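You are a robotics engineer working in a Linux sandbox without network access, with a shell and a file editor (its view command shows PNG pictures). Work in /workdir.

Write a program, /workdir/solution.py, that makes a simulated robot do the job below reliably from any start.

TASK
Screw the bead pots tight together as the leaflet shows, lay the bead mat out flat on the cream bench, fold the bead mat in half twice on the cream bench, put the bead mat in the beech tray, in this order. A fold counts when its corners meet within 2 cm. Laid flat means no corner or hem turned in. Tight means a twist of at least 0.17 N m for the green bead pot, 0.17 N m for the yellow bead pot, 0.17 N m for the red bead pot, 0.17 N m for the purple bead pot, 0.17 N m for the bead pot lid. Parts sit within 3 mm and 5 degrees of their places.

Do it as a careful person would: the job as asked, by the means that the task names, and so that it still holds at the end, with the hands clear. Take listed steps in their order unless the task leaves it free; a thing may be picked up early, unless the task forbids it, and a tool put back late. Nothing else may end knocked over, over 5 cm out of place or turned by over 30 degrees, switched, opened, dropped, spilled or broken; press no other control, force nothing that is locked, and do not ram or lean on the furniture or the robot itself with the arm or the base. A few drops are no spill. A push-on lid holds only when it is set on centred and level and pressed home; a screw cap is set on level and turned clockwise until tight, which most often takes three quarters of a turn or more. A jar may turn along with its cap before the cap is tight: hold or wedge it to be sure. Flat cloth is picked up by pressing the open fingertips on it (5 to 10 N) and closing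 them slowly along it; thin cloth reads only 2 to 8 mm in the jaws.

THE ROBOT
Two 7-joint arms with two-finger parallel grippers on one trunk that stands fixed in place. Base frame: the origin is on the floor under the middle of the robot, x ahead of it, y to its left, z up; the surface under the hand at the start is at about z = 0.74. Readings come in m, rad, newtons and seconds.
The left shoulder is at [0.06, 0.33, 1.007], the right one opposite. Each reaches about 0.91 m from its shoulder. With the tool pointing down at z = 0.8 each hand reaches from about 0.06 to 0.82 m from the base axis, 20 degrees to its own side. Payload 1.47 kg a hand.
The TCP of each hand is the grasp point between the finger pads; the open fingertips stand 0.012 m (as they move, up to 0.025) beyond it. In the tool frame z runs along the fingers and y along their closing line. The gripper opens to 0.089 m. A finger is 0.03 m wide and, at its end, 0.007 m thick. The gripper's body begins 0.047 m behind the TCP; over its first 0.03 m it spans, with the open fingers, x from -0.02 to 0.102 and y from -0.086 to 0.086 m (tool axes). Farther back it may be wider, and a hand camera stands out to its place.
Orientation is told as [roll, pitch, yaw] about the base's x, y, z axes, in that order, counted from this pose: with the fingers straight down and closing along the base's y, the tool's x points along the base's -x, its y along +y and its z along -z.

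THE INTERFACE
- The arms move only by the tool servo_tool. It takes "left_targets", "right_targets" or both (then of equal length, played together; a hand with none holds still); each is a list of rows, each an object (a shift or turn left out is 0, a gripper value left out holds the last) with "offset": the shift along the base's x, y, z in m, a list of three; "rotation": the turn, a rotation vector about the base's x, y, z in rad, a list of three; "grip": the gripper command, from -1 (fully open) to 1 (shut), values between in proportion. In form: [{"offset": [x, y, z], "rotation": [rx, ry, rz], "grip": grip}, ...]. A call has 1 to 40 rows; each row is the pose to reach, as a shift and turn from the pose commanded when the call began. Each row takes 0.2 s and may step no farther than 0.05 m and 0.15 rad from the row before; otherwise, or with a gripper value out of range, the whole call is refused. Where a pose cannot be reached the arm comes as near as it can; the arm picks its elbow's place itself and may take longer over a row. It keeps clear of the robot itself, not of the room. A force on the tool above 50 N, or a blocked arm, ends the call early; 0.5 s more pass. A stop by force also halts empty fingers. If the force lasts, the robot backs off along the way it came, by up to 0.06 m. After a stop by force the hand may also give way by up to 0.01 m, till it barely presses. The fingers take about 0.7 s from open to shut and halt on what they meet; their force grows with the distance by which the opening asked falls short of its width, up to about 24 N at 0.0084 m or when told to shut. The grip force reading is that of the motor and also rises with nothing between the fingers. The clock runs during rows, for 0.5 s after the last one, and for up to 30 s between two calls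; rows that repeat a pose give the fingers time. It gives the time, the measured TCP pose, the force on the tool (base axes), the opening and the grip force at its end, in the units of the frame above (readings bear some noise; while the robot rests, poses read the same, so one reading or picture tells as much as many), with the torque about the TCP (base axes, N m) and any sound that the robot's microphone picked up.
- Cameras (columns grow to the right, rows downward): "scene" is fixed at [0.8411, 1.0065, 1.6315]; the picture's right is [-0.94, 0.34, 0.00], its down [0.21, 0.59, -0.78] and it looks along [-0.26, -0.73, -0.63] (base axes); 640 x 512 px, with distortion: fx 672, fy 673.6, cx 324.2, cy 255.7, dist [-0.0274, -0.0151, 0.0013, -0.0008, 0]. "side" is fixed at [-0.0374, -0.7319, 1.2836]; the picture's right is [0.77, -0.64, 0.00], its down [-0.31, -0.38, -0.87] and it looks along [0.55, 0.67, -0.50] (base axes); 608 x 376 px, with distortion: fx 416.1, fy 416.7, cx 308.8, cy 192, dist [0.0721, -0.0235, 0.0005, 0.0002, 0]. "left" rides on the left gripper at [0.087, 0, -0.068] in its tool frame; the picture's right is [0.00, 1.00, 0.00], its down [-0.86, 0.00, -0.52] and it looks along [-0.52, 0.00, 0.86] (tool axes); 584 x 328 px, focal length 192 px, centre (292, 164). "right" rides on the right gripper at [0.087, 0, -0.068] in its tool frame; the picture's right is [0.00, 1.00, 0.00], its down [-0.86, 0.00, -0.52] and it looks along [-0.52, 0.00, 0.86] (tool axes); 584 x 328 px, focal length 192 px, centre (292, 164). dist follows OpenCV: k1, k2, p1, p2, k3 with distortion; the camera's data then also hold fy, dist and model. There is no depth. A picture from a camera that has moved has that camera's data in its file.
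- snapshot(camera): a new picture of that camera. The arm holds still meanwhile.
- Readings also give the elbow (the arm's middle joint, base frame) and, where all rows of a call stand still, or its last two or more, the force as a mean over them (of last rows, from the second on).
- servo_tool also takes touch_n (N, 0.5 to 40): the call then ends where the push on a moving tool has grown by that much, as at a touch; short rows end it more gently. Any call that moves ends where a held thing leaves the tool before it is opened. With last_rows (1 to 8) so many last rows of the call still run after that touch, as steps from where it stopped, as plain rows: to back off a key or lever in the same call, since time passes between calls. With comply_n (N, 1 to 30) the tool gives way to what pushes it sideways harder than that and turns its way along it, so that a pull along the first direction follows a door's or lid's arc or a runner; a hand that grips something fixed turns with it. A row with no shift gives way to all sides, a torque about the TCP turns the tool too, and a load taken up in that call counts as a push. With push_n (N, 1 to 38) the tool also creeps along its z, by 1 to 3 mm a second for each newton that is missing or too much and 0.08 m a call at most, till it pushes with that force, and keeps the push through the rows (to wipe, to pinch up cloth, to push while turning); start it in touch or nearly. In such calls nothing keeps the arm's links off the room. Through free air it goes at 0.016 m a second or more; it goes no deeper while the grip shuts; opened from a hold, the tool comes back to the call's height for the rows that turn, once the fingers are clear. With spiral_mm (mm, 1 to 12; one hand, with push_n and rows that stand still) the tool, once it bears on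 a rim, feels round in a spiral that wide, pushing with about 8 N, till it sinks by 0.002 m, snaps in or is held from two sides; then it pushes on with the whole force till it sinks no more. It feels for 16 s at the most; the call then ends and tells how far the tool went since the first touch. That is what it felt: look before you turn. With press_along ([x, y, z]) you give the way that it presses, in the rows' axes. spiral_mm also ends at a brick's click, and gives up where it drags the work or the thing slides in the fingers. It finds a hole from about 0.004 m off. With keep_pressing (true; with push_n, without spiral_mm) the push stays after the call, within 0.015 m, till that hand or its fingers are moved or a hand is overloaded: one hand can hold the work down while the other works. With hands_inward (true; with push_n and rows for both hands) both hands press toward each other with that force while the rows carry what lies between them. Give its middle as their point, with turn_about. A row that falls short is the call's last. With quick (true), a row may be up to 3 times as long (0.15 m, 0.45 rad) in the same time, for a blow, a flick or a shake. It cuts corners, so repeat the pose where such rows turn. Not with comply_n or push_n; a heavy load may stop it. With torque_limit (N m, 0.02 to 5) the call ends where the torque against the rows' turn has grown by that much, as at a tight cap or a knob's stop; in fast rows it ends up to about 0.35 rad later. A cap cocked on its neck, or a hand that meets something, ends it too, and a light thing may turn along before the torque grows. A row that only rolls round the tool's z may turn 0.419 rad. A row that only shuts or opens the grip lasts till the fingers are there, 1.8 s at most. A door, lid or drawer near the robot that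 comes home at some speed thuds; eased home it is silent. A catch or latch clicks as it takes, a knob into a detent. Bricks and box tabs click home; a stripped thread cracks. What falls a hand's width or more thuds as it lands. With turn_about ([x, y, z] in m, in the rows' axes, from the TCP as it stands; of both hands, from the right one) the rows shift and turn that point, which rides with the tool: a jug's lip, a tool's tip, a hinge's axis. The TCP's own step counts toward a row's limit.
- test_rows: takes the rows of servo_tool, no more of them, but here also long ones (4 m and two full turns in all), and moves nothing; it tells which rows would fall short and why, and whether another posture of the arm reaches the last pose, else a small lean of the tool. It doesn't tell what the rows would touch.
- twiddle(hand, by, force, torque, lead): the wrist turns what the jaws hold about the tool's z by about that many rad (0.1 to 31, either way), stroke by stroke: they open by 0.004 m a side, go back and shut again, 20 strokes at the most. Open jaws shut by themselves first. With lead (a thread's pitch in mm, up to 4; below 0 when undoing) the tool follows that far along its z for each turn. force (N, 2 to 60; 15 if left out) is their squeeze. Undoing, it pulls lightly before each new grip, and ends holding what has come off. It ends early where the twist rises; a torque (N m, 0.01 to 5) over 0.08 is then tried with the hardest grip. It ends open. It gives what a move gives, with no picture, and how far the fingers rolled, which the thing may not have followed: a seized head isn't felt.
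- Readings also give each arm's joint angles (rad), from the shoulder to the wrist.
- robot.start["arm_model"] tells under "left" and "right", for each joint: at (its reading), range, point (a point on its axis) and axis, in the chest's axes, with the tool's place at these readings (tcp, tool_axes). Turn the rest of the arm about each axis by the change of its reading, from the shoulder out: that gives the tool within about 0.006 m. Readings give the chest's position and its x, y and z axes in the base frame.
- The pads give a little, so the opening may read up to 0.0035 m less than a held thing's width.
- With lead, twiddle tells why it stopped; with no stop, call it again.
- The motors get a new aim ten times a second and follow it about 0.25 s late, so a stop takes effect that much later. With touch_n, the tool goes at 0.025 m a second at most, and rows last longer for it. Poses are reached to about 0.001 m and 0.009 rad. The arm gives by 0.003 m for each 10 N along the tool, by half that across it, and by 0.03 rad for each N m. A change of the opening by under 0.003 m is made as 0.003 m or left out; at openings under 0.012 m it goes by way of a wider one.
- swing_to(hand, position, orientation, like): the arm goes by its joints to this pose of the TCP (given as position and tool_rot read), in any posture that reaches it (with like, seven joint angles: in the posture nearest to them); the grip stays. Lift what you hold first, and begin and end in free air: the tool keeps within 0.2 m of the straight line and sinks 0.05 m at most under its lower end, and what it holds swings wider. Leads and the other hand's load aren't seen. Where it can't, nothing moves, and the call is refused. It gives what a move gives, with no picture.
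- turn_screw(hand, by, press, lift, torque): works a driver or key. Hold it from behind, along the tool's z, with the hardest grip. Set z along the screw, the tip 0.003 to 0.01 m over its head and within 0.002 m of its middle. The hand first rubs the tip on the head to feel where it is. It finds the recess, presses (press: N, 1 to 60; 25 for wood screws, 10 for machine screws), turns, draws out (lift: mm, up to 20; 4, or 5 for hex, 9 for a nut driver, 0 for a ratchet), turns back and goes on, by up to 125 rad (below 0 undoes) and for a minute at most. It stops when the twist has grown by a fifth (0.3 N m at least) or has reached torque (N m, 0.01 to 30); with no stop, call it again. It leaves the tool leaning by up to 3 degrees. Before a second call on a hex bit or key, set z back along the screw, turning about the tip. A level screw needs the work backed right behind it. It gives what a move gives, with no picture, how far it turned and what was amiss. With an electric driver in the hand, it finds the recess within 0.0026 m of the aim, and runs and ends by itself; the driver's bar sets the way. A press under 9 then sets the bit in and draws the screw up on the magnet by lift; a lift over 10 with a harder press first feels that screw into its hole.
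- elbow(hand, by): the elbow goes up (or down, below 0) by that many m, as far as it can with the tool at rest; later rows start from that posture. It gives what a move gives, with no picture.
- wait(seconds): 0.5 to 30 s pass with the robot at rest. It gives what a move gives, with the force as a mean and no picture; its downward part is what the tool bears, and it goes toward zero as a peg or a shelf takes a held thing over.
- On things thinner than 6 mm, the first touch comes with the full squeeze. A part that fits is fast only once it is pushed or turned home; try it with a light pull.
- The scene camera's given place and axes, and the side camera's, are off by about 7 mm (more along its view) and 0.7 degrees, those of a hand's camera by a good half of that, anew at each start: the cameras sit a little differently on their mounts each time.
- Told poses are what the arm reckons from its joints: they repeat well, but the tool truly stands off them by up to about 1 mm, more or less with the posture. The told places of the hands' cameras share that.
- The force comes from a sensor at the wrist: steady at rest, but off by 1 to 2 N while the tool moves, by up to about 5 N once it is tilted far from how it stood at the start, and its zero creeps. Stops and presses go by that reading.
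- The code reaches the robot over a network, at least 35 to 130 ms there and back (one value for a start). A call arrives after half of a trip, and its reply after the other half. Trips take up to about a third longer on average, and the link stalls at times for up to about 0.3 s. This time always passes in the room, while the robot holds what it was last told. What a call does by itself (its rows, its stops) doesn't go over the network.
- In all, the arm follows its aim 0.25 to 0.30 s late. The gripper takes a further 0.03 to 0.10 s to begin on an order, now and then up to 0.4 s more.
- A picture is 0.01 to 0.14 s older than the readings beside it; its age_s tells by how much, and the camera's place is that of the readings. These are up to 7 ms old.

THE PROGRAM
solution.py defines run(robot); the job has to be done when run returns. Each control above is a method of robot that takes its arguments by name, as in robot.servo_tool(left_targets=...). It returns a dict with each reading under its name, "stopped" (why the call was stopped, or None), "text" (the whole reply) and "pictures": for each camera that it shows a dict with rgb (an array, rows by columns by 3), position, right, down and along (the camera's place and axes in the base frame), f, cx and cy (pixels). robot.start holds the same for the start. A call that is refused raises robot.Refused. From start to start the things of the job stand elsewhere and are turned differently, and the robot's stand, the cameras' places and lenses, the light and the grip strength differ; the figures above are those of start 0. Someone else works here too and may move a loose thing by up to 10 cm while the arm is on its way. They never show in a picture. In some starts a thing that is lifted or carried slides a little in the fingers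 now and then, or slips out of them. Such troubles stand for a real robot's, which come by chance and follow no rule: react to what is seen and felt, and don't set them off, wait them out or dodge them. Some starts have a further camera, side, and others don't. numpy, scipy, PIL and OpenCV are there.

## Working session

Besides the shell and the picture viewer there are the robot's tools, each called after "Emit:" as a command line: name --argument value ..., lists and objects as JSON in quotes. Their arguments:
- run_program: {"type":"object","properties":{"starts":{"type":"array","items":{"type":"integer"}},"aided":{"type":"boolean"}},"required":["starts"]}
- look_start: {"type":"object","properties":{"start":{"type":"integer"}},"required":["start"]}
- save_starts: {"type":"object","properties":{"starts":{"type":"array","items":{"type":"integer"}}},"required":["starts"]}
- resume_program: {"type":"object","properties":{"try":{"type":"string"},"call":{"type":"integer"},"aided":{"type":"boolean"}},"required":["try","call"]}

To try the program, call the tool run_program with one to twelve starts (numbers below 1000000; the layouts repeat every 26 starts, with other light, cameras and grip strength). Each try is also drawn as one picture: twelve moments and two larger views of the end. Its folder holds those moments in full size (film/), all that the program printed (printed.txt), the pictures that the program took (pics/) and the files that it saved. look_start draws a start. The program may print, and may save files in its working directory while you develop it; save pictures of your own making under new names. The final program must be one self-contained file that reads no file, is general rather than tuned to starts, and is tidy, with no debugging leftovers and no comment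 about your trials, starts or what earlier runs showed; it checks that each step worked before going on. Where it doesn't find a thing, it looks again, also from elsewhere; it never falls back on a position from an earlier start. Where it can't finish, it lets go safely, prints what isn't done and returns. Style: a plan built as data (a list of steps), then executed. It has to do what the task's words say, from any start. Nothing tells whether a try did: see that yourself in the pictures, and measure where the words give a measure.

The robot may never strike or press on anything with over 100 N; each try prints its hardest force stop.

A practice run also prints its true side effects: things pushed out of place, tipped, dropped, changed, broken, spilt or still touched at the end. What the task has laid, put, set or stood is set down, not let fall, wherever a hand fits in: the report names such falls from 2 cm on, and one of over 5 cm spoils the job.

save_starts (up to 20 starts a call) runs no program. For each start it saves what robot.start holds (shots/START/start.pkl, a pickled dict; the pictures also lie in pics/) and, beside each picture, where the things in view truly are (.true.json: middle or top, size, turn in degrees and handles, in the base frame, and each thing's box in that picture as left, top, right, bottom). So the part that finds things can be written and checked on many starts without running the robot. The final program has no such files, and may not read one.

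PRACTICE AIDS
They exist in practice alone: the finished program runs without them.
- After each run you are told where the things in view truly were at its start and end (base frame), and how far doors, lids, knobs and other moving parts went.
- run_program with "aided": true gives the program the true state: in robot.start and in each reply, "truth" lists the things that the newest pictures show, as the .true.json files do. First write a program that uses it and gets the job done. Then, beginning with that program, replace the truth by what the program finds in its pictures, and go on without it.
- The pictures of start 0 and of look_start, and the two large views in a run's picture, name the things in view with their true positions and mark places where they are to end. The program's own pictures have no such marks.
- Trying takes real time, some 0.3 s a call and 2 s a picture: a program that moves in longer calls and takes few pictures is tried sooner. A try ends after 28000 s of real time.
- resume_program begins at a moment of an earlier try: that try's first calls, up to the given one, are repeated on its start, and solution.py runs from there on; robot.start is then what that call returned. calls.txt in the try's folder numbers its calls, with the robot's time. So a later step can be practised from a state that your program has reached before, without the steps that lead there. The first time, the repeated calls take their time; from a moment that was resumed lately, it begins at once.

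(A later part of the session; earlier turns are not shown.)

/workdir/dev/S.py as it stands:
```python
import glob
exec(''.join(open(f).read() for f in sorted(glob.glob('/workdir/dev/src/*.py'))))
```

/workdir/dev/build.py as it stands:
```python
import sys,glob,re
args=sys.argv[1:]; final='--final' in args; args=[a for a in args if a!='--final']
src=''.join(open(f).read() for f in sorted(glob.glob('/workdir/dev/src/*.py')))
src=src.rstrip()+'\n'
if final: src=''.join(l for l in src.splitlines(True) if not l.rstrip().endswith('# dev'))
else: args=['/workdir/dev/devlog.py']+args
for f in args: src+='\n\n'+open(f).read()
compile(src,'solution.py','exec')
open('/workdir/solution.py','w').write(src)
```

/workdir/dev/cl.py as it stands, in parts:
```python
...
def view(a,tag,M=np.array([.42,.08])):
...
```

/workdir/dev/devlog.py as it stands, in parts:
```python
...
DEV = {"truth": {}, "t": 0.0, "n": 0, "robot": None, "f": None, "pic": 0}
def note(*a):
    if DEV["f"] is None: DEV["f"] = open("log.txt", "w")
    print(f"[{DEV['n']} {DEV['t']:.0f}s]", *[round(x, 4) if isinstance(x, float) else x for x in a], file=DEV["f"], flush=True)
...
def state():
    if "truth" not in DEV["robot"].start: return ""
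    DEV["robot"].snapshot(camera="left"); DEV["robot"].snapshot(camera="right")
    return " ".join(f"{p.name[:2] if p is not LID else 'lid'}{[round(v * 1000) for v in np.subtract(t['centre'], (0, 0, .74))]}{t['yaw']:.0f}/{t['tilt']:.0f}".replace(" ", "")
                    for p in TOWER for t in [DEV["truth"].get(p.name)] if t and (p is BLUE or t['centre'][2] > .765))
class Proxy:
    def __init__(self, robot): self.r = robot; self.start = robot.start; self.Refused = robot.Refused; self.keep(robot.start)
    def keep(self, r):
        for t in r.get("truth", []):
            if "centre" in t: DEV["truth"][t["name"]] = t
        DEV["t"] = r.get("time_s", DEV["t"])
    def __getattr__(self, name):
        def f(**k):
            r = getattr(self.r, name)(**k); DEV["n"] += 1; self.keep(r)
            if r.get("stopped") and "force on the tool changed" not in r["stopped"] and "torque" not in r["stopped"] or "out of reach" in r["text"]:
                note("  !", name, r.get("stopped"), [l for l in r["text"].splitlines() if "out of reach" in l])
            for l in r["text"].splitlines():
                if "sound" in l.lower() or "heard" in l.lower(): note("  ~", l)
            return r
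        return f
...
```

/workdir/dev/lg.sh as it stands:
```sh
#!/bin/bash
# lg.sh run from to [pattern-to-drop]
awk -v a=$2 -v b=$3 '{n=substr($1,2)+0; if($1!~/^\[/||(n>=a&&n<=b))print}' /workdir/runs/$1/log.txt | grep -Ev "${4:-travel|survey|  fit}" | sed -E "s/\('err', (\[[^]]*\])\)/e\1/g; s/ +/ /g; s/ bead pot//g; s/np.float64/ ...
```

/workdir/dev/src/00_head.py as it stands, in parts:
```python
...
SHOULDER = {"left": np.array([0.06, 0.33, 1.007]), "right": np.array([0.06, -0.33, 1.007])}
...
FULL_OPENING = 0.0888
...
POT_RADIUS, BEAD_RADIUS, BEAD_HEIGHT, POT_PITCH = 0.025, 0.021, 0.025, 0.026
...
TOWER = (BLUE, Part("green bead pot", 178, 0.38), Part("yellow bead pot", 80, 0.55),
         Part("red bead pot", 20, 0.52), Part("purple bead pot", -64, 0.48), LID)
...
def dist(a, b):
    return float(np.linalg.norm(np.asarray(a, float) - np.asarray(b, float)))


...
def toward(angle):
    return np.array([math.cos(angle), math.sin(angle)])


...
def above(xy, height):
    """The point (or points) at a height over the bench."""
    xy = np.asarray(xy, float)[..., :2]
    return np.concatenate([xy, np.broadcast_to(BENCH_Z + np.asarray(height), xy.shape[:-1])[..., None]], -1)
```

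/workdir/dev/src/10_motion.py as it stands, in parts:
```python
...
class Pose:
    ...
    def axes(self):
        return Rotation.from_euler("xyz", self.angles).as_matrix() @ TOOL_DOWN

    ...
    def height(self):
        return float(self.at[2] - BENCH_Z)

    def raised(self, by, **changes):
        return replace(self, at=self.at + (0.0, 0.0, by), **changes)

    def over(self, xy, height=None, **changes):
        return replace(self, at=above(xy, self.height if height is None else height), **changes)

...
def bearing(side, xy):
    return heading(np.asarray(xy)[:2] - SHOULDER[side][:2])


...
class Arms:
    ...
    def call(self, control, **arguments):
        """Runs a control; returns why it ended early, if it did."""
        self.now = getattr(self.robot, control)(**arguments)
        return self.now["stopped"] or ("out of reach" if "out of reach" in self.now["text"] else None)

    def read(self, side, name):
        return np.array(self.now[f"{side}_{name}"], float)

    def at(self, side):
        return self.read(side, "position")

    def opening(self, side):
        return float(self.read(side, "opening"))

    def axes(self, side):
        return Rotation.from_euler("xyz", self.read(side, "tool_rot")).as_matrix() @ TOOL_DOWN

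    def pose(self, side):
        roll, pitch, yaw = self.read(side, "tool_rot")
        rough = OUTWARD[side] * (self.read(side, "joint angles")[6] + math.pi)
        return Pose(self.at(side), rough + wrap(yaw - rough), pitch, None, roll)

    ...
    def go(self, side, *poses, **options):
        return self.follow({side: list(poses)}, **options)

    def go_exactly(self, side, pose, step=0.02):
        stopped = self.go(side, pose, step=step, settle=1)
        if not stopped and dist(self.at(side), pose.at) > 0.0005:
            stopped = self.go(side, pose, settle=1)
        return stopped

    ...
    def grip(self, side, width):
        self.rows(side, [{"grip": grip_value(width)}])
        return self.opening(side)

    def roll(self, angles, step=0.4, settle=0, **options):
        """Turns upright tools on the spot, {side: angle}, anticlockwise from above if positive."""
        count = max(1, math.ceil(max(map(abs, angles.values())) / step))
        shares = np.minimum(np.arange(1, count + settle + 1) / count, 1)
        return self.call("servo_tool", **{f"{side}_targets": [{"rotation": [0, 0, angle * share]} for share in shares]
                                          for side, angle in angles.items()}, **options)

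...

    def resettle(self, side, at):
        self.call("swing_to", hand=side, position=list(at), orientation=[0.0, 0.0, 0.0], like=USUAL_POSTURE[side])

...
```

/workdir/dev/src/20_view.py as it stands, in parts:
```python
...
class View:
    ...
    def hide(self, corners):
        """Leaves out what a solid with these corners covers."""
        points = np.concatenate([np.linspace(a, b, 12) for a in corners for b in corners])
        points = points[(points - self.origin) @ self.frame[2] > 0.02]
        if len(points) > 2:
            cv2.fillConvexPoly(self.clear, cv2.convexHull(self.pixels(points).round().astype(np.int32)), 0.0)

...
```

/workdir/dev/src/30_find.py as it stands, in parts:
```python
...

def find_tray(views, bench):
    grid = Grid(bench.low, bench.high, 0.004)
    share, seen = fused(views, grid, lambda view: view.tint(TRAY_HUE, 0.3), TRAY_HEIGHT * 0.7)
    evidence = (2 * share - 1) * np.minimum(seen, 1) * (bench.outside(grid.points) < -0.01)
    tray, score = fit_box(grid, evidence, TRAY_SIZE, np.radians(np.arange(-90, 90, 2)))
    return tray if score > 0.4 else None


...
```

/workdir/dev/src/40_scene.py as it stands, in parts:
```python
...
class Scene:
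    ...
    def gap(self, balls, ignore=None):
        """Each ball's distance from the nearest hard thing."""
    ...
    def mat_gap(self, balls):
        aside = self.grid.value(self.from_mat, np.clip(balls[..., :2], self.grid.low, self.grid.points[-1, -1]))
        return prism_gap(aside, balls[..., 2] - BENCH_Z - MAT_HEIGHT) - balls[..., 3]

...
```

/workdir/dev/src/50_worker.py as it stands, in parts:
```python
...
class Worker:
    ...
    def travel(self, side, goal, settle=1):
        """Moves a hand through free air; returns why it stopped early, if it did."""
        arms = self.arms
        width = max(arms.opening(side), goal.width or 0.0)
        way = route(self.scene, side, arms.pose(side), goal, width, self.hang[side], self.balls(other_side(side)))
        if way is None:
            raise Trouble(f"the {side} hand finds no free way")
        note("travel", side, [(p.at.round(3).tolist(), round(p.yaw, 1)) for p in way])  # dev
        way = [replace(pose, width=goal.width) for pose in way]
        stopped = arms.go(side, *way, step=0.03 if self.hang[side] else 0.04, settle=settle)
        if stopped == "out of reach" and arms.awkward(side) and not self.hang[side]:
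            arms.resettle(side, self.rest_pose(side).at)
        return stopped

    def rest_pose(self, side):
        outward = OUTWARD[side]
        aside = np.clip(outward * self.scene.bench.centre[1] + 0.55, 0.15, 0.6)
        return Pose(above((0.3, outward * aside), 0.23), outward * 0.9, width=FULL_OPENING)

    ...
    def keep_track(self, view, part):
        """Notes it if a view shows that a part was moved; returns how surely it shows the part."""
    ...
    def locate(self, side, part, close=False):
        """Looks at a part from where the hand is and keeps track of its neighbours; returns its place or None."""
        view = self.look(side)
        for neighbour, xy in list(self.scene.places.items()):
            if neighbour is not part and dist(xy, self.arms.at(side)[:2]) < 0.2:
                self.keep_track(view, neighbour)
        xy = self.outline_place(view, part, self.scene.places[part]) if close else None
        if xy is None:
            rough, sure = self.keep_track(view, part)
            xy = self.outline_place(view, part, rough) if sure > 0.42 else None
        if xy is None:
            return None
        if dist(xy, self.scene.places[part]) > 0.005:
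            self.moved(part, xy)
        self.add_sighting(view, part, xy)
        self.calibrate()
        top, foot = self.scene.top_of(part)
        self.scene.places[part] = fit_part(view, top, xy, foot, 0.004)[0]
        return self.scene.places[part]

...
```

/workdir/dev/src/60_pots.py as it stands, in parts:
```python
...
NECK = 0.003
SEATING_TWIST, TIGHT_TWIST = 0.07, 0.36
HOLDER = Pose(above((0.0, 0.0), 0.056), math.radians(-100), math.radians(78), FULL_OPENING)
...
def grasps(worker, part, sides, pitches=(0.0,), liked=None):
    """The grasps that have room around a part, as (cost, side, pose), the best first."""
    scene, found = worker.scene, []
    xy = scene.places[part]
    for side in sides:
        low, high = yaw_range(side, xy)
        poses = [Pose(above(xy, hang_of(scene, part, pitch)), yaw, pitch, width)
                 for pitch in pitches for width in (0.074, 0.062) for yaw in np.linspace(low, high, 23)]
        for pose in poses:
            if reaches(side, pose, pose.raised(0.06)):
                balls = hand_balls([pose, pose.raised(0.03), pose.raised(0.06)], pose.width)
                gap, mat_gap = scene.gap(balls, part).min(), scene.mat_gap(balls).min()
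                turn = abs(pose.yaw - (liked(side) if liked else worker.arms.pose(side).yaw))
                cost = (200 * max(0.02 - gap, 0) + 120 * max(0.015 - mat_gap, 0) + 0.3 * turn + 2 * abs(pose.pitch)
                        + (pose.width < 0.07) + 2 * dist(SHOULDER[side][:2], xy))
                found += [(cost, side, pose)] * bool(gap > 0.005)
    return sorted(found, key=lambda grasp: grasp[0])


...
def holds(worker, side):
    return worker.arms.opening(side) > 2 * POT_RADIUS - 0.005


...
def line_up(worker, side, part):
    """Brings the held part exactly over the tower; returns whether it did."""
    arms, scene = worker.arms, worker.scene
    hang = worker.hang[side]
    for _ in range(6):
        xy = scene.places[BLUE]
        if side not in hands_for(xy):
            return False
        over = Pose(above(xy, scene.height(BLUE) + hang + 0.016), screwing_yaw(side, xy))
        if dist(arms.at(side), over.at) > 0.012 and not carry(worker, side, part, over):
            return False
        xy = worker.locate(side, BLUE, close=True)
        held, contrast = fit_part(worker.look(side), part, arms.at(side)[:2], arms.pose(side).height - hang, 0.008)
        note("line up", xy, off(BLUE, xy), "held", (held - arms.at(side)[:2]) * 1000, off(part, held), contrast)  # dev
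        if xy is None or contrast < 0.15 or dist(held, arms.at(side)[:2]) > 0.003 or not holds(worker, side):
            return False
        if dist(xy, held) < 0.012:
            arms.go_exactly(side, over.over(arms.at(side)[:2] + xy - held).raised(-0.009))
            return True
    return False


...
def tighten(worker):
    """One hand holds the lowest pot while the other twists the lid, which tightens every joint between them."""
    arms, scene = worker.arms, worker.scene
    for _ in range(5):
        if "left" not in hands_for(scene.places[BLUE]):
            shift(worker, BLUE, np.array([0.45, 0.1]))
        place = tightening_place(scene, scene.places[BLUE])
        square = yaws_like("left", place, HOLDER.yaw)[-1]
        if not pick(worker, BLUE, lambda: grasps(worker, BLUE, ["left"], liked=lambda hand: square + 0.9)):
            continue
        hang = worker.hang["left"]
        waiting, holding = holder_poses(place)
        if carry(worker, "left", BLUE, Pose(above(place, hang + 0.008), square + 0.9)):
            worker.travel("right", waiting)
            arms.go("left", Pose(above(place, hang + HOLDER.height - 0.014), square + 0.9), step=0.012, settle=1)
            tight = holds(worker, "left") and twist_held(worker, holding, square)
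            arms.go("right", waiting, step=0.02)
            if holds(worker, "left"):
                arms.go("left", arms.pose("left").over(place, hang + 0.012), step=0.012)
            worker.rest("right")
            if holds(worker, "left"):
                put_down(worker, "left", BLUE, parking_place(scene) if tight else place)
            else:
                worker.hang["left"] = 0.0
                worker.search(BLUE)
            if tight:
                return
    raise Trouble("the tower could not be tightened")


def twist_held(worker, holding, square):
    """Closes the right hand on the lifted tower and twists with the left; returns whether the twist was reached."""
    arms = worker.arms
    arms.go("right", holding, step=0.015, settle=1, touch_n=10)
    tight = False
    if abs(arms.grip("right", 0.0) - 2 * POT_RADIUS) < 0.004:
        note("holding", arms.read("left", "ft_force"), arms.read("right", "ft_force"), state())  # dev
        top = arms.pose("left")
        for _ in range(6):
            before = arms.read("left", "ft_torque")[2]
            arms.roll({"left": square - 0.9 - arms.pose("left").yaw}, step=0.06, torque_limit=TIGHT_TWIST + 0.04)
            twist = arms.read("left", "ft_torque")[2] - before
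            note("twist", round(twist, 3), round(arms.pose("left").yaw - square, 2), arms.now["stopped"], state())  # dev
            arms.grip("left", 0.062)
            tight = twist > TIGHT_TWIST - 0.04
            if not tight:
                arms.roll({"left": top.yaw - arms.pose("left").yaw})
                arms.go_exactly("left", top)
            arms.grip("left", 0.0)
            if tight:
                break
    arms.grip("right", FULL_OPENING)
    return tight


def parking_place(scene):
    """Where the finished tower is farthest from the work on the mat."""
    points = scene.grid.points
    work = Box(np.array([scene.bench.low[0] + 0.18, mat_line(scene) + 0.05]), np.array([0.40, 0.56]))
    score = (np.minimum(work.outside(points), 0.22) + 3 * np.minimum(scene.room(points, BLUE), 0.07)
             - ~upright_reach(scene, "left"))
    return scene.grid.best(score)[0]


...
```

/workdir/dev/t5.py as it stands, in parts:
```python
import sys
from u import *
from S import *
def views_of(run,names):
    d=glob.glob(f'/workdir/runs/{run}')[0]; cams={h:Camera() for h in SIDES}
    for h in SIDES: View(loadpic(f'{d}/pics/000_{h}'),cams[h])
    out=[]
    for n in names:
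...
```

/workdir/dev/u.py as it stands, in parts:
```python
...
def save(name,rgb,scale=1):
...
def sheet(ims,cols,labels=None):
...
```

View /workdir/runs/024_start9/film.png

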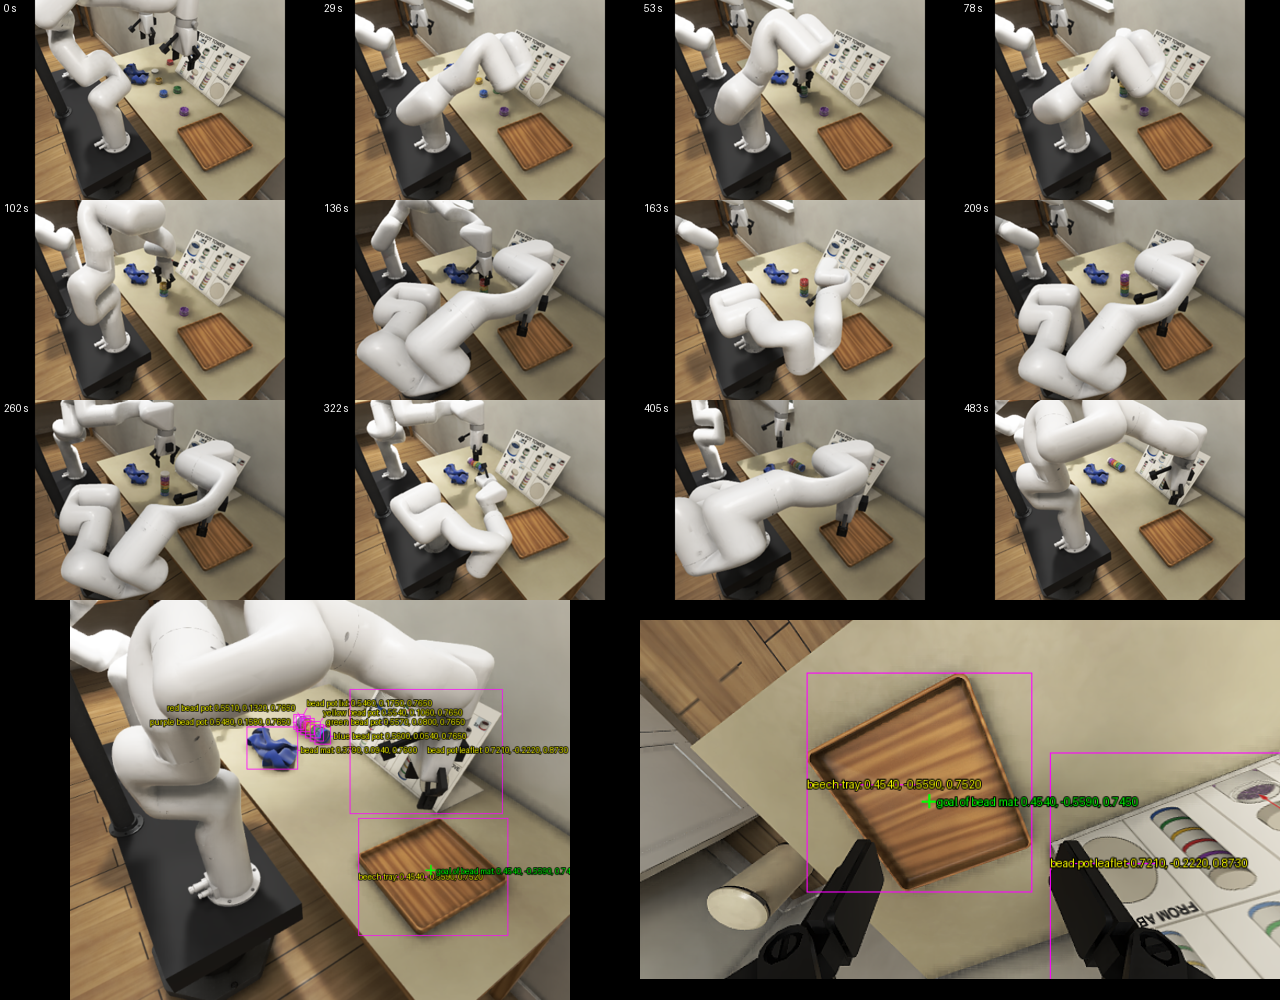

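```bash
cd /workdir/dev && python - <<'E'
p='src/10_motion.py'; s=open(p).read()
s=s.replace('''    def resettle(''','''    def raise_elbow(self, side):
        """Lifts the elbow if it has sagged to one side of the line from the shoulder to the hand."""
        ahead = toward(bearing(side, self.at(side) - 0.247 * self.axes(side)[:, 2]))
        elbow = self.read(side, "elbow") - SHOULDER[side]
        if abs(ahead[0] * elbow[1] - ahead[1] * elbow[0]) > 0.14:
            note("   elbow", side, self.read(side, "elbow"), self.read(side, "joint angles"))  # dev
            self.call("elbow", hand=side, by=max(0.28 - elbow[2], 0.02))
            note("   elbow", side, self.read(side, "elbow"), self.read(side, "joint angles"))  # dev

    def resettle(''')
open(p,'w').write(s)

p='src/50_worker.py'; s=open(p).read()
s=s.replace('''            arms.resettle(side, self.rest_pose(side).at)
        return stopped
''','''            arms.resettle(side, self.rest_pose(side).at)
        note("   travel end", arms.read(side, "elbow"), arms.read(side, "joint angles"))  # dev
        if not self.hang[side]:
            arms.raise_elbow(side)
        return stopped
''')
s=s.replace('''                self.keep_track(view, neighbour)
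''','''                self.keep_track(view, neighbour)
        for neighbour, xy in self.scene.places.items():
            if dist(xy, view.origin[:2]) < dist(self.scene.places[part], view.origin[:2]):
                view.hide(can_corners(xy, self.scene.height(neighbour)))
''')
open(p,'w').write(s)

p='src/30_find.py'; s=open(p).read()
s=s.replace('''def find_tray(''','''def can_corners(xy, height):
    rim = xy + POT_RADIUS * np.array([toward(angle) for angle in np.arange(8) * math.tau / 8])
    return np.concatenate([above(rim, 0.0), above(rim, height)])


def find_tray(''')
open(p,'w').write(s)

p='src/60_pots.py'; s=open(p).read()
s=s.replace('''                turn = abs(pose.yaw - (liked(side) if liked else worker.arms.pose(side).yaw))
                cost = (200 * max(0.02 - gap, 0) + 120 * max(0.015 - mat_gap, 0) + 0.3 * turn + 2 * abs(pose.pitch)
                        + (pose.width < 0.07) + 2 * dist(SHOULDER[side][:2], xy))
''','''                sight_line = np.array([*above(xy - 0.045 * toward(pose.yaw), 0.02), 0.015])
                hidden = min(scene.gap(sight_line, part), scene.mat_gap(sight_line[None])[0]) < 0
                turn = abs(pose.yaw - (liked(side) if liked else worker.arms.pose(side).yaw))
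                cost = (200 * max(0.02 - gap, 0) + 120 * max(0.015 - mat_gap, 0) + 0.3 * turn + 2 * abs(pose.pitch)
                        + (pose.width < 0.07) + 2 * hidden + 2 * dist(SHOULDER[side][:2], xy))
''')
s=s.replace('''    return worker.arms.opening(side) > 2 * POT_RADIUS - 0.005
''','''    return worker.hang[side] > 0 and worker.arms.opening(side) > 2 * POT_RADIUS - 0.005
''')
s=s.replace('''        if xy is None or contrast < 0.15 or dist(held, arms.at(side)[:2]) > 0.003 or not holds(worker, side):
            return False
        if dist(xy, held) < 0.012:
            arms.go_exactly(side, over.over(arms.at(side)[:2] + xy - held).raised(-0.009))
''','''        slid = (held - arms.at(side)[:2]) @ toward(over.yaw)
        if xy is None or contrast < 0.12 or abs(slid) > 0.003 or not holds(worker, side):
            return False
        if dist(xy, held) < 0.012:
            arms.go_exactly(side, over.over(xy - slid * toward(over.yaw)).raised(-0.009))
''')
s=s.replace('''            worker.travel("right", waiting)
''','''            worker.travel("right", waiting.raised(0.1))
            arms.go("right", waiting, step=0.025)
''')
a=s.index('def twist_held'); b=s.index('def parking_place')
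s=s[:a]+'''def twist_held(worker, holding, square):
    """Closes the right hand on the lifted tower and twists with the left; returns whether the twist was reached."""
    arms = worker.arms
    top, twist = arms.pose("left"), 0.0
    if not arms.go("right", holding, step=0.015, settle=1, touch_n=10):
        slack = arms.read("left", "ft_torque")[2]
        arms.grip("right", 0.0)
        note("holding", arms.read("left", "ft_force"), arms.read("right", "ft_force"), slack, arms.read("right", "elbow"), state())  # dev
        for _ in range(30):
            if twist > TIGHT_TWIST or not holds(worker, "left") or abs(arms.opening("right") - 2 * POT_RADIUS) > 0.004:
                break
            if arms.pose("left").yaw < square - 0.8:
                arms.grip("left", 0.062)
                arms.roll({"left": top.yaw - arms.pose("left").yaw})
                arms.go_exactly("left", top)
                arms.grip("left", 0.0)
            arms.roll({"left": -0.3 if twist < 0.25 else -0.15}, step=0.075, settle=1)
            twist = arms.read("left", "ft_torque")[2] - slack
            note("twist", round(twist, 3), round(arms.pose("left").yaw - square, 2), arms.read("right", "ft_torque"), state())  # dev
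    arms.grip("right", FULL_OPENING)
    return twist > TIGHT_TWIST


'''+s[b:]
s=s.replace("SEATING_TWIST, TIGHT_TWIST = 0.07, 0.36","SEATING_TWIST, TIGHT_TWIST = 0.07, 0.33")
open(p,'w').write(s)

p='devlog.py'; s=open(p).read()
a=s.index('    return " ".join(f"{p.name[:2]'); b=s.index('class Proxy')
s=s[:a]+'''    T = [DEV["truth"].get(p.name) for p in TOWER]; b = T[0]
    on = [t for t in T if t and dist(t["centre"][:2], b["centre"][:2]) < .03]
    return (f"B{[round(v * 1000) for v in np.subtract(b['centre'], (0, 0, .74))]}/{b['tilt']:.0f} ".replace(", ", ",") +
            " ".join(f"{(u['centre'][2] - l['centre'][2]) * 1000:.0f}:{(l['yaw'] - u['yaw']) % 360:.0f}" for l, u in zip(on, on[1:])) +
            f" top{((np.array(on[-1]['centre']) - b['centre'])[:2] * 1000).round().astype(int).tolist()}/{on[-1]['tilt']:.0f}")
'''+s[b:]
open(p,'w').write(s)
E
python build.py
```

```text
(no output)
```

Emit:
run_program --starts '[0,9,18,15]' --aided true

```text
start 0: the program ran to its end; ended at 259 s after 150 calls; force stops 0; side effects: none; picture: runs/025_start0/film.png
truly, at the start (base frame, m): blue bead pot middle [0.578, 0.153, 0.756], turned 87.0 degrees; green bead pot middle [0.674, -0.043, 0.756], turned 127.0 degrees; yellow bead pot middle [0.494, 0.053, 0.756], turned -48.0 degrees; red bead pot middle [0.559, -0.067, 0.756], turned -78.0 degrees; purple bead pot middle [0.683, -0.25, 0.756], turned 137.0 degrees; bead pot lid middle [0.775, 0.319, 0.747], turned 41.0 degrees; bead mat middle [0.519, 0.259, 0.76], its own corners [[0.529, 0.393, 0.741], [0.552, 0.29, 0.741], [0.532, 0.222, 0.785], [0.523, 0.31, 0.795]], 25% lying open; cream bench top [0.637, -0.04, 0.74], turned -90.0 degrees; beech tray top [0.488, -0.334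, 0.745], turned -86.0 degrees; beech tray middle [0.488, -0.334, 0.752], turned -86.0 degrees; bead pot leaflet middle [0.831, -0.04, 0.873], turned -90.0 degrees
truly, at the end (base frame, m): blue bead pot middle [0.419, -0.064, 0.757], turned 89.0 degrees; green bead pot middle [0.613, 0.035, 0.756], turned 150.0 degrees; yellow bead pot middle [0.46, 0.034, 0.756], turned -106.0 degrees; red bead pot middle [0.559, -0.067, 0.756], turned -78.0 degrees; purple bead pot middle [0.683, -0.25, 0.756], turned 137.0 degrees; bead pot lid middle [0.775, 0.319, 0.747], turned 41.0 degrees; bead mat middle [0.5, 0.027, 0.752], its own corners [[0.558, 0.178, 0.743], [0.558, 0.063, 0.741], [0.366, -0.002, 0.745], [0.613, -0.053, 0.767]], 36% lying open; cream bench top [0.637, -0.04, 0.74], turned -90.0 degrees; beech tray top [0.488, -0.334, 0.745], turned -86.0 degrees; bead pot leaflet middle [0.831, -0.04, 0.873], turned -90.0 degrees; beech tray middle [0.488, -0.334, 0.752], turned -86.0 degrees
Stopped: the green bead pot could not be taken. Not done: screw on the green bead pot; screw on the yellow bead pot; screw on the red bead pot; screw on the purple bead pot; screw on the bead pot lid; tighten the tower and stand it aside.

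start 9: the program ran to its end; ended at 327 s after 252 calls; force stops 0; side effects: none; picture: runs/025_start9/film.png
truly, at the start (base frame, m): blue bead pot middle [0.425, -0.175, 0.756], turned 50.0 degrees; green bead pot middle [0.513, -0.192, 0.756], turned 8.0 degrees; yellow bead pot middle [0.471, -0.054, 0.756], turned -159.0 degrees; red bead pot middle [0.667, 0.096, 0.756], turned 70.0 degrees; purple bead pot middle [0.432, -0.358, 0.756], turned -14.0 degrees; bead pot lid middle [0.515, 0.062, 0.747], turned -54.0 degrees; bead mat middle [0.379, 0.092, 0.76], its own corners [[0.369, 0.213, 0.755], [0.418, 0.101, 0.753], [0.361, 0.038, 0.789], [0.462, 0.129, 0.741]], 25% lying open; cream bench top [0.537, -0.19, 0.74], turned -90.0 degrees; beech tray top [0.432, -0.57, 0.745], turned -99.0 degrees; beech tray middle [0.432, -0.57, 0.752], turned -99.0 degrees; bead pot leaflet middle [0.721, -0.222, 0.873], turned -92.0 degrees
truly, at the end (base frame, m): blue bead pot middle [0.731, 0.345, 0.756], turned 24.0 degrees; green bead pot middle [0.731, 0.345, 0.782], turned -4.0 degrees; yellow bead pot middle [0.731, 0.345, 0.808], turned -155.0 degrees; red bead pot middle [0.731, 0.345, 0.834], turned 55.0 degrees; purple bead pot middle [0.731, 0.345, 0.86], turned -9.0 degrees; bead pot lid middle [0.731, 0.345, 0.877], turned -27.0 degrees; bead mat middle [0.379, 0.092, 0.76], its own corners [[0.369, 0.213, 0.755], [0.418, 0.101, 0.753], [0.361, 0.038, 0.789], [0.462, 0.129, 0.741]], 25% lying open; cream bench top [0.537, -0.19, 0.74], turned -90.0 degrees; beech tray top [0.432, -0.57, 0.745], turned -99.0 degrees; beech tray middle [0.432, -0.57, 0.752], turned -99.0 degrees
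The job is done.

start 18: the program ran to its end; ended at 394 s after 263 calls; force stops 0; side effects: none; picture: runs/025_start18/film.png
truly, at the start (base frame, m): blue bead pot middle [0.523, 0.714, 0.756], turned -55.0 degrees; green bead pot middle [0.495, 0.56, 0.756], turned -172.0 degrees; yellow bead pot middle [0.574, 0.608, 0.756], turned 93.0 degrees; red bead pot middle [0.413, 0.455, 0.756], turned 64.0 degrees; purple bead pot middle [0.568, 0.361, 0.756], turned 25.0 degrees; bead pot lid middle [0.609, 0.702, 0.747], turned 17.0 degrees; bead mat middle [0.363, 0.722, 0.757], its own corners [[0.408, 0.85, 0.773], [0.404, 0.735, 0.741], [0.35, 0.687, 0.772], [0.43, 0.74, 0.741]], 28% lying open; cream bench top [0.537, 0.41, 0.74], turned -90.0 degrees; beech tray top [0.479, 0.02, 0.745], turned -109.0 degrees; beech tray middle [0.479, 0.02, 0.752], turned -109.0 degrees; bead pot leaflet middle [0.731, 0.41, 0.873], turned -90.0 degrees
truly, at the end (base frame, m): blue bead pot middle [0.438, 0.383, 0.756], turned -36.0 degrees; green bead pot middle [0.438, 0.383, 0.782], turned -125.0 degrees; yellow bead pot middle [0.438, 0.383, 0.808], turned -164.0 degrees; red bead pot middle [0.438, 0.383, 0.834], turned 139.0 degrees; purple bead pot middle [0.438, 0.383, 0.861], turned 137.0 degrees; bead pot lid middle [0.325, 0.294, 0.746], turned 116.0 degrees; bead mat middle [0.363, 0.722, 0.757], its own corners [[0.408, 0.85, 0.773], [0.404, 0.735, 0.741], [0.35, 0.687, 0.772], [0.43, 0.74, 0.741]], 28% lying open; cream bench top [0.537, 0.41, 0.74], turned -90.0 degrees; beech tray top [0.479, 0.02, 0.745], turned -109.0 degrees; beech tray middle [0.479, 0.02, 0.752], turned -109.0 degrees
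Stopped: the blue bead pot could not be taken. Not done: tighten the tower and stand it aside.

start 15: the program ran to its end; ended at 346 s after 237 calls; force stops 0; side effects: none; picture: runs/025_start15/film.png
truly, at the start (base frame, m): blue bead pot middle [0.542, -0.026, 0.756], turned -179.0 degrees; green bead pot middle [0.636, -0.107, 0.756], turned -73.0 degrees; yellow bead pot middle [0.798, 0.121, 0.756], turned -145.0 degrees; red bead pot middle [0.654, -0.207, 0.756], turned 9.0 degrees; purple bead pot middle [0.486, -0.163, 0.756], turned 8.0 degrees; bead pot lid middle [0.634, 0.022, 0.747], turned 30.0 degrees; bead mat middle [0.401, 0.074, 0.757], its own corners [[0.448, 0.207, 0.742], [0.446, 0.084, 0.751], [0.407, 0.013, 0.773], [0.441, 0.109, 0.794]], 26% lying open; cream bench top [0.637, -0.19, 0.74], turned -90.0 degrees; beech tray top [0.596, -0.551, 0.745], turned -111.0 degrees
truly, at the end (base frame, m): blue bead pot middle [0.551, -0.022, 0.765], turned -54.0 degrees; green bead pot middle [0.572, -0.007, 0.765], turned 126.0 degrees; yellow bead pot middle [0.593, 0.009, 0.765], turned -54.0 degrees; red bead pot middle [0.615, 0.025, 0.765], turned -55.0 degrees; purple bead pot middle [0.636, 0.04, 0.765], turned -54.0 degrees; bead pot lid middle [0.491, -0.151, 0.747], turned -33.0 degrees; bead mat middle [0.401, 0.074, 0.757], its own corners [[0.448, 0.207, 0.742], [0.446, 0.084, 0.751], [0.407, 0.013, 0.773], [0.441, 0.109, 0.794]], 26% lying open; cream bench top [0.637, -0.19, 0.74], turned -90.0 degrees; beech tray top [0.596, -0.551, 0.745], turned -111.0 degrees; bead pot leaflet middle [0.825, -0.169, 0.873], turned -89.0 degrees
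Stopped: the blue bead pot is nowhere to be seen. Not done: screw on the bead pot lid; tighten the tower and stand it aside.
```

```bash
cd /workdir/dev && ./lg.sh 025_start0 12 50 'survey|travel end' 200;  ./lg.sh 025_start9 180 262 'survey|travel|fit' 170; ./lg.sh 025_start18 150 230 'survey|travel|fit' 170; ./lg.sh 025_start15 170 215 'survey|travel end' 200
```

```text
[12 16s] elbow right [-0.1 -0.4511 1.2271] [ 0.422 -0.822 -1.016 2.346 -0.681 1.368 -2.489]
[13 17s] elbow right [-0.048 -0.3649 1.2821] [-0.002 -0.506 -0.738 2.382 -0.36 1.176 -2.768]
[13 17s] travel left [([0.584, 0.152, 0.831], (2.2))]
[15 19s] fit blue 0.3227
[15 19s] hover blue left 2.17 0.0 0.074 [0.5635 0.169 ] e[-14.5, 16.0]
[15 19s] travel left [([0.564, 0.169, 0.831], (1.9))]
[17 21s] fit blue 0.3109
[17 21s] hover blue left 1.94 0.0 0.074 [0.5761 0.1522] e[-1.9, -0.8]
[17 21s] travel left [([0.576, 0.152, 0.831], (2.2))]
[19 22s] fit blue 0.3275
[19 22s] hover blue left 2.17 0.0 0.074 [0.5655 0.1688] e[-12.5, 15.8]
[19 22s] travel left [([0.566, 0.169, 0.831], (1.9))]
[21 24s] fit blue 0.308
[21 24s] hover blue left 1.94 0.0 0.074 [0.5764 0.1519] e[-1.6, -1.1]
[21 24s] travel left [([0.576, 0.152, 0.831], (2.2))]
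[23 26s] fit blue 0.3306
[23 26s] hover blue left 2.17 0.0 0.074 [0.5655 0.1688] e[-12.5, 15.8]
[23 26s] travel left [([0.566, 0.169, 0.831], (1.9))]
[25 27s] fit blue 0.3064
[25 27s] hover blue left 1.94 0.0 0.074 [0.5726 0.1669] e[-5.4, 13.9]
[28 30s] fit blue 0.2081
[28 30s] down [0.569 0.178] e[-9.0, 25.0] None
[29 32s] travel left [([0.569, 0.178, 0.831], (2.2))]
[31 33s] fit blue 0.3272
[31 33s] hover blue left 2.21 0.0 0.074 [0.5674 0.1622] e[-10.6, 9.2]
[31 33s] travel left [([0.567, 0.162, 0.831], (1.9))]
[33 35s] fit blue 0.3266
[33 35s] hover blue left 1.93 0.0 0.074 [0.5763 0.152 ] e[-1.7, -1.0]
[36 39s] fit blue 0.4247
[36 39s] down [0.5759 0.1519] e[-2.1, -1.1] None
[39 47s] travel left [([0.576, 0.151, 0.771], (1.9)), ([0.682, 0.075, 0.771], (1.9)), ([0.682, 0.075, 0.783], (1.9)), ([0.415, -0.065, 0.783], (1.9)), ([0.415, -0.065, 0.783], (1.9))]
[43 56s] STEP screw on the green
[43 56s] travel left [([0.3, 0.495, 0.97], 0.9)]
[44 60s] elbow left [-0.121 0.5132 1.1561] [ 0.635 -1.157 -0.867 2.522 -0.778 1.588 -2.066]
[45 61s] elbow left [-0.0699 0.2889 1.2721] [-0.375 -0.648 -0.19 2.592 -0.126 1.19 -2.724]
[45 61s] travel right [([0.676, -0.042, 0.831], (0.4))]
[47 66s] fit green 0.3503
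[47 66s] hover green right 0.44 0.0 0.074 [ 0.6751 -0.0419] e[1.1, 1.1]
[50 69s] fit green 0.4363
[50 69s] down [ 0.6752 -0.0418] e[1.2, 1.2] None
[182 245s] line up [ 0.4336 -0.1758] e[0.6, -1.8] held [ 0.9375 -1.0625] e[0.6, -0.5] 0.3079
[187 250s] set on 0.0302 [-0.3 1.8 9.7] B[435,-176,16]/0 26:27 26:130 26:127 27:42 20:19 top[-1, 0]/1
[190 254s] turned 0.0023 [ 1. -0.7 8.9] [-0.02 0. 0.05] B[435,-177,15]/0 27:27 26:130 26:128 26:42 18:274 top[0, 0]/0
[199 266s] turned 0.0016 [0.6 0.4 1.1] [0.11 0.11 0. ] -3.28  the torque grew by the amount asked; the commanded pose is now the measured one B[434,-178,16]/0 26:28 26:13
[201 268s] STEP tighten the tower and stand it aside
[204 276s] hover blue left 4.56 0.0 0.074 [ 0.4347 -0.1796] e[0.7, -1.6]
[207 278s] down [ 0.4356 -0.1794] e[1.6, -1.4] None
[218 298s] holding [ 0.5 0. -2.9] [-0.7 -2.9 0.6] 0.01 [ 0.25 -0.2631 1.2257] B[479,-56,58]/1 26:27 26:130 26:127 27:42 17:354 top[-1, 2]/1
[221 299s] twist 0.17 0.6 [-0.02 0. -0.2 ] B[479,-56,58]/1 26:27 26:133 26:132 27:45 17:1 top[0, 2]/1
[224 301s] twist 0.22 0.3 [ 0. 0.15 -0.22] B[479,-56,58]/1 26:27 26:138 26:135 27:50 17:5 top[0, 2]/1
[227 303s] twist 0.25 0.01 [ 0.04 0.18 -0.27] B[479,-56,58]/1 26:28 26:141 26:140 27:54 17:9 top[1, 2]/1
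[230 305s] twist 0.29 -0.15 [ 0.07 0.33 -0.27] B[480,-56,58]/1 26:28 26:143 26:142 26:56 18:11 top[0, 2]/1
[233 306s] twist 0.32 -0.29 [ 0.09 0.27 -0.31] B[479,-56,58]/1 26:28 26:146 26:144 26:58 18:13 top[1, 2]/1
[236 308s] twist 0.31 -0.44 [ 0.2 0.29 -0.29] B[480,-56,58]/1 26:28 26:149 26:147 26:60 18:13 top[0, 2]/1
[239 309s] twist 0.32 -0.59 [ 0.1 0.27 -0.31] B[480,-56,58]/1 26:28 26:151 26:149 26:63 18:15 top[0, 2]/1
[242 311s] twist 0.48 -0.74 [ 0.08 0.11 -0.51] B[480,-56,58]/1 26:27 26:152 26:149 26:64 18:19 top[0, 1]/1
[252 327s] END B[731,345,16]/0 26:28 26:151 26:150 26:64 17:18 top[0, 0]/0 cpu 18.5853
[150 200s] STEP screw on the lid
[152 205s] hover lid left 5.07 0.0 0.074 [0.6074 0.7019] e[-1.6, -0.1]
[154 207s] hover lid left 5.1 0.0 0.074 [0.607 0.7013] e[-2.0, -0.7]
[157 210s] down [0.6066 0.7019] e[-2.4, -0.1] None
[163 219s] line up [0.4898 0.7408] e[-0.2, -1.2] held [-5.3125 -1.5625] e[-5.0, -1.1] 0.2256
[172 237s] search blue [0.492 0.748] 0.8734
[175 248s] hover lid left 6.03 0.0 0.074 [0.5383 0.6089] e[-2.7, -0.1]
[178 251s] down [0.5394 0.6085] e[-1.6, -0.5] None
[183 258s] line up [0.4894 0.7406] e[-0.6, -1.4] held [-3.0625 -2.0625] e[-4.2, -1.6] 0.2496
[188 262s] set on 0.0302 [-0.4 0.4 7.8] B[490,742,16]/0 26:90 26:38 26:57 27:2 19:348 top[4, -1]/8
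[191 265s] turned 0.002 [ 0.7 -0.2 9.2] [0.05 0.05 0.05] B[495,738,15]/0 27:90 26:39 26:57 27:1 18:352 top[-1, 4]/9
[202 277s] turned 0.0017 [ 0. -0.2 0.5] [ 0. 0.04 -0.02] -2.18  the torque grew by the amount asked; the commanded pose is now the measured one B[496,738,16]/0 26:90 26:3
[204 279s] STEP tighten the tower and stand it aside
[206 283s] hover blue left 5.51 0.0 0.074 [0.4972 0.7382] e[1.2, 0.2]
[209 286s] down [0.4971 0.7383] e[1.1, 0.3] None
[220 306s] holding [ 0.4 0.1 -0.1] [ 0.2 -0.2 -0.5] -0.01 [ 0.1819 -0.122 1.181 ] B[438,383,16]/0 26:89 26:39 26:57 27:2 top[0, 0]/0
[227 318s] ~ heard: thud
[230 320s] hover blue left 5.45 0.0 0.074 None None
[177 236s] turned 0.001 [ 0.1 -0.6 1.3] [0. 0.06 0. ] -3.16  the torque grew by the amount asked; the commanded pose is now the measured one B[551,-23,16]/0 26:198 26:159 26:282 27:1 top[0, 1]/0
[179 239s] STEP screw on the lid
[179 239s] travel right [([0.3, -0.6, 0.97], -0.9)]
[180 243s] travel left [([0.627, 0.02, 0.826], (4.5))]
[183 250s] fit lid 0.7796
[183 250s] hover lid left 4.5 0.0 0.074 [0.6336 0.0249] e[-0.4, 2.9]
[186 253s] fit lid 0.423
[186 253s] down [0.635 0.0255] e[1.0, 3.5] None
[188 256s] travel left [([0.635, 0.025, 0.876], (4.5)), ([0.635, 0.025, 0.876], 4.8), ([0.635, 0.025, 0.916], 4.8), ([0.551, -0.021, 0.916], 4.8), ([0.551, -0.021, 0.916], 4.8)]
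[190 260s] fit purple 0.2146
[191 260s] line up [ 0.5508 -0.0218] e[-0.2, 1.2] held [-0.8125 7.9375] e[-1.7, 10.9] 0.1799
[192 261s] travel left [([0.551, -0.021, 0.928], (4.8)), ([0.62, 0.1, 0.928], (4.8)), ([0.62, 0.1, 0.778], (4.8)), ([0.62, 0.1, 0.778], (4.9)), ([0.62, 0.1, 0.778], (4.9))]
[197 269s] travel left [([0.535, 0.11, 0.96], -0.3)]
[200 279s] search blue [ 0.548 -0.029] 0.8757
[200 279s] travel left [([0.621, 0.1, 0.826], (4.9))]
[203 288s] fit lid 0.7959
[203 288s] hover lid left 4.86 0.0 0.074 [0.6205 0.0992] e[-0.5, 3.2]
[206 291s] fit lid 0.4782
[206 291s] down [0.6191 0.0999] e[-1.9, 3.9] None
[209 296s] travel left [([0.619, 0.1, 0.766], (4.9)), ([0.582, 0.076, 0.766], 4.8), ([0.582, 0.076, 0.917], 4.8), ([0.548, -0.029, 0.917], 4.8), ([0.548, -0.029, 0.917], 4.8)]
[211 300s] fit purple 0.1995
[211 300s] fit purple 0.2023
[212 300s] line up [ 0.5514 -0.0219] e[0.4, 1.1] held [0.4375 6.9375] e[-0.3, 11.1] 0.1581
[213 301s] travel left [([0.548, -0.029, 0.928], (4.8)), ([0.495, -0.15, 0.928], (4.8)), ([0.495, -0.15, 0.843], (4.8)), ([0.495, -0.15, 0.843], (3.4)), ([0.495, -0.15, 0.778], (3.4))]
```

```bash
cd /workdir/dev && ./lg.sh 025_start15 213 226 'survey|travel end' 200; cat > t6.py <<'E'
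import sys
from t5 import *
ims=[]
for a in sys.argv[1:]:
    run,ns=a.split(':')
    for v,p in views_of(run,map(int,ns.split(','))):
        ims.append(cv2.resize(p['rgb'][70:240,207:377],None,fx=1.9,fy=1.9,interpolation=cv2.INTER_CUBIC))
save('s',sheet(ims,4))
E
python t6.py 025_start15:183,186,191,212 025_start18:154,157,163,183 025_start9:182,204,207 024_start2:176
```

```text
[213 301s] travel left [([0.548, -0.029, 0.928], (4.8)), ([0.495, -0.15, 0.928], (4.8)), ([0.495, -0.15, 0.843], (4.8)), ([0.495, -0.15, 0.843], (3.4)), ([0.495, -0.15, 0.778], (3.4))]
[218 310s] travel left [([0.535, 0.11, 0.96], -0.3)]
[221 318s] search blue [0.575 0.07 ] 0.3829
[221 318s] travel left [([0.3, 0.36, 0.97], 0.9)]
[222 321s] travel right [([0.535, -0.19, 0.96], 0.2)]
[224 324s] search blue [ 0.578 -0.032] 0.3158
[224 324s] travel right [([0.535, -0.49, 0.96], -0.4)]
[226 328s] search blue [ 0.578 -0.032] 0.3158
[226 328s] travel right [([0.3, -0.6, 0.97], -0.9)]
```

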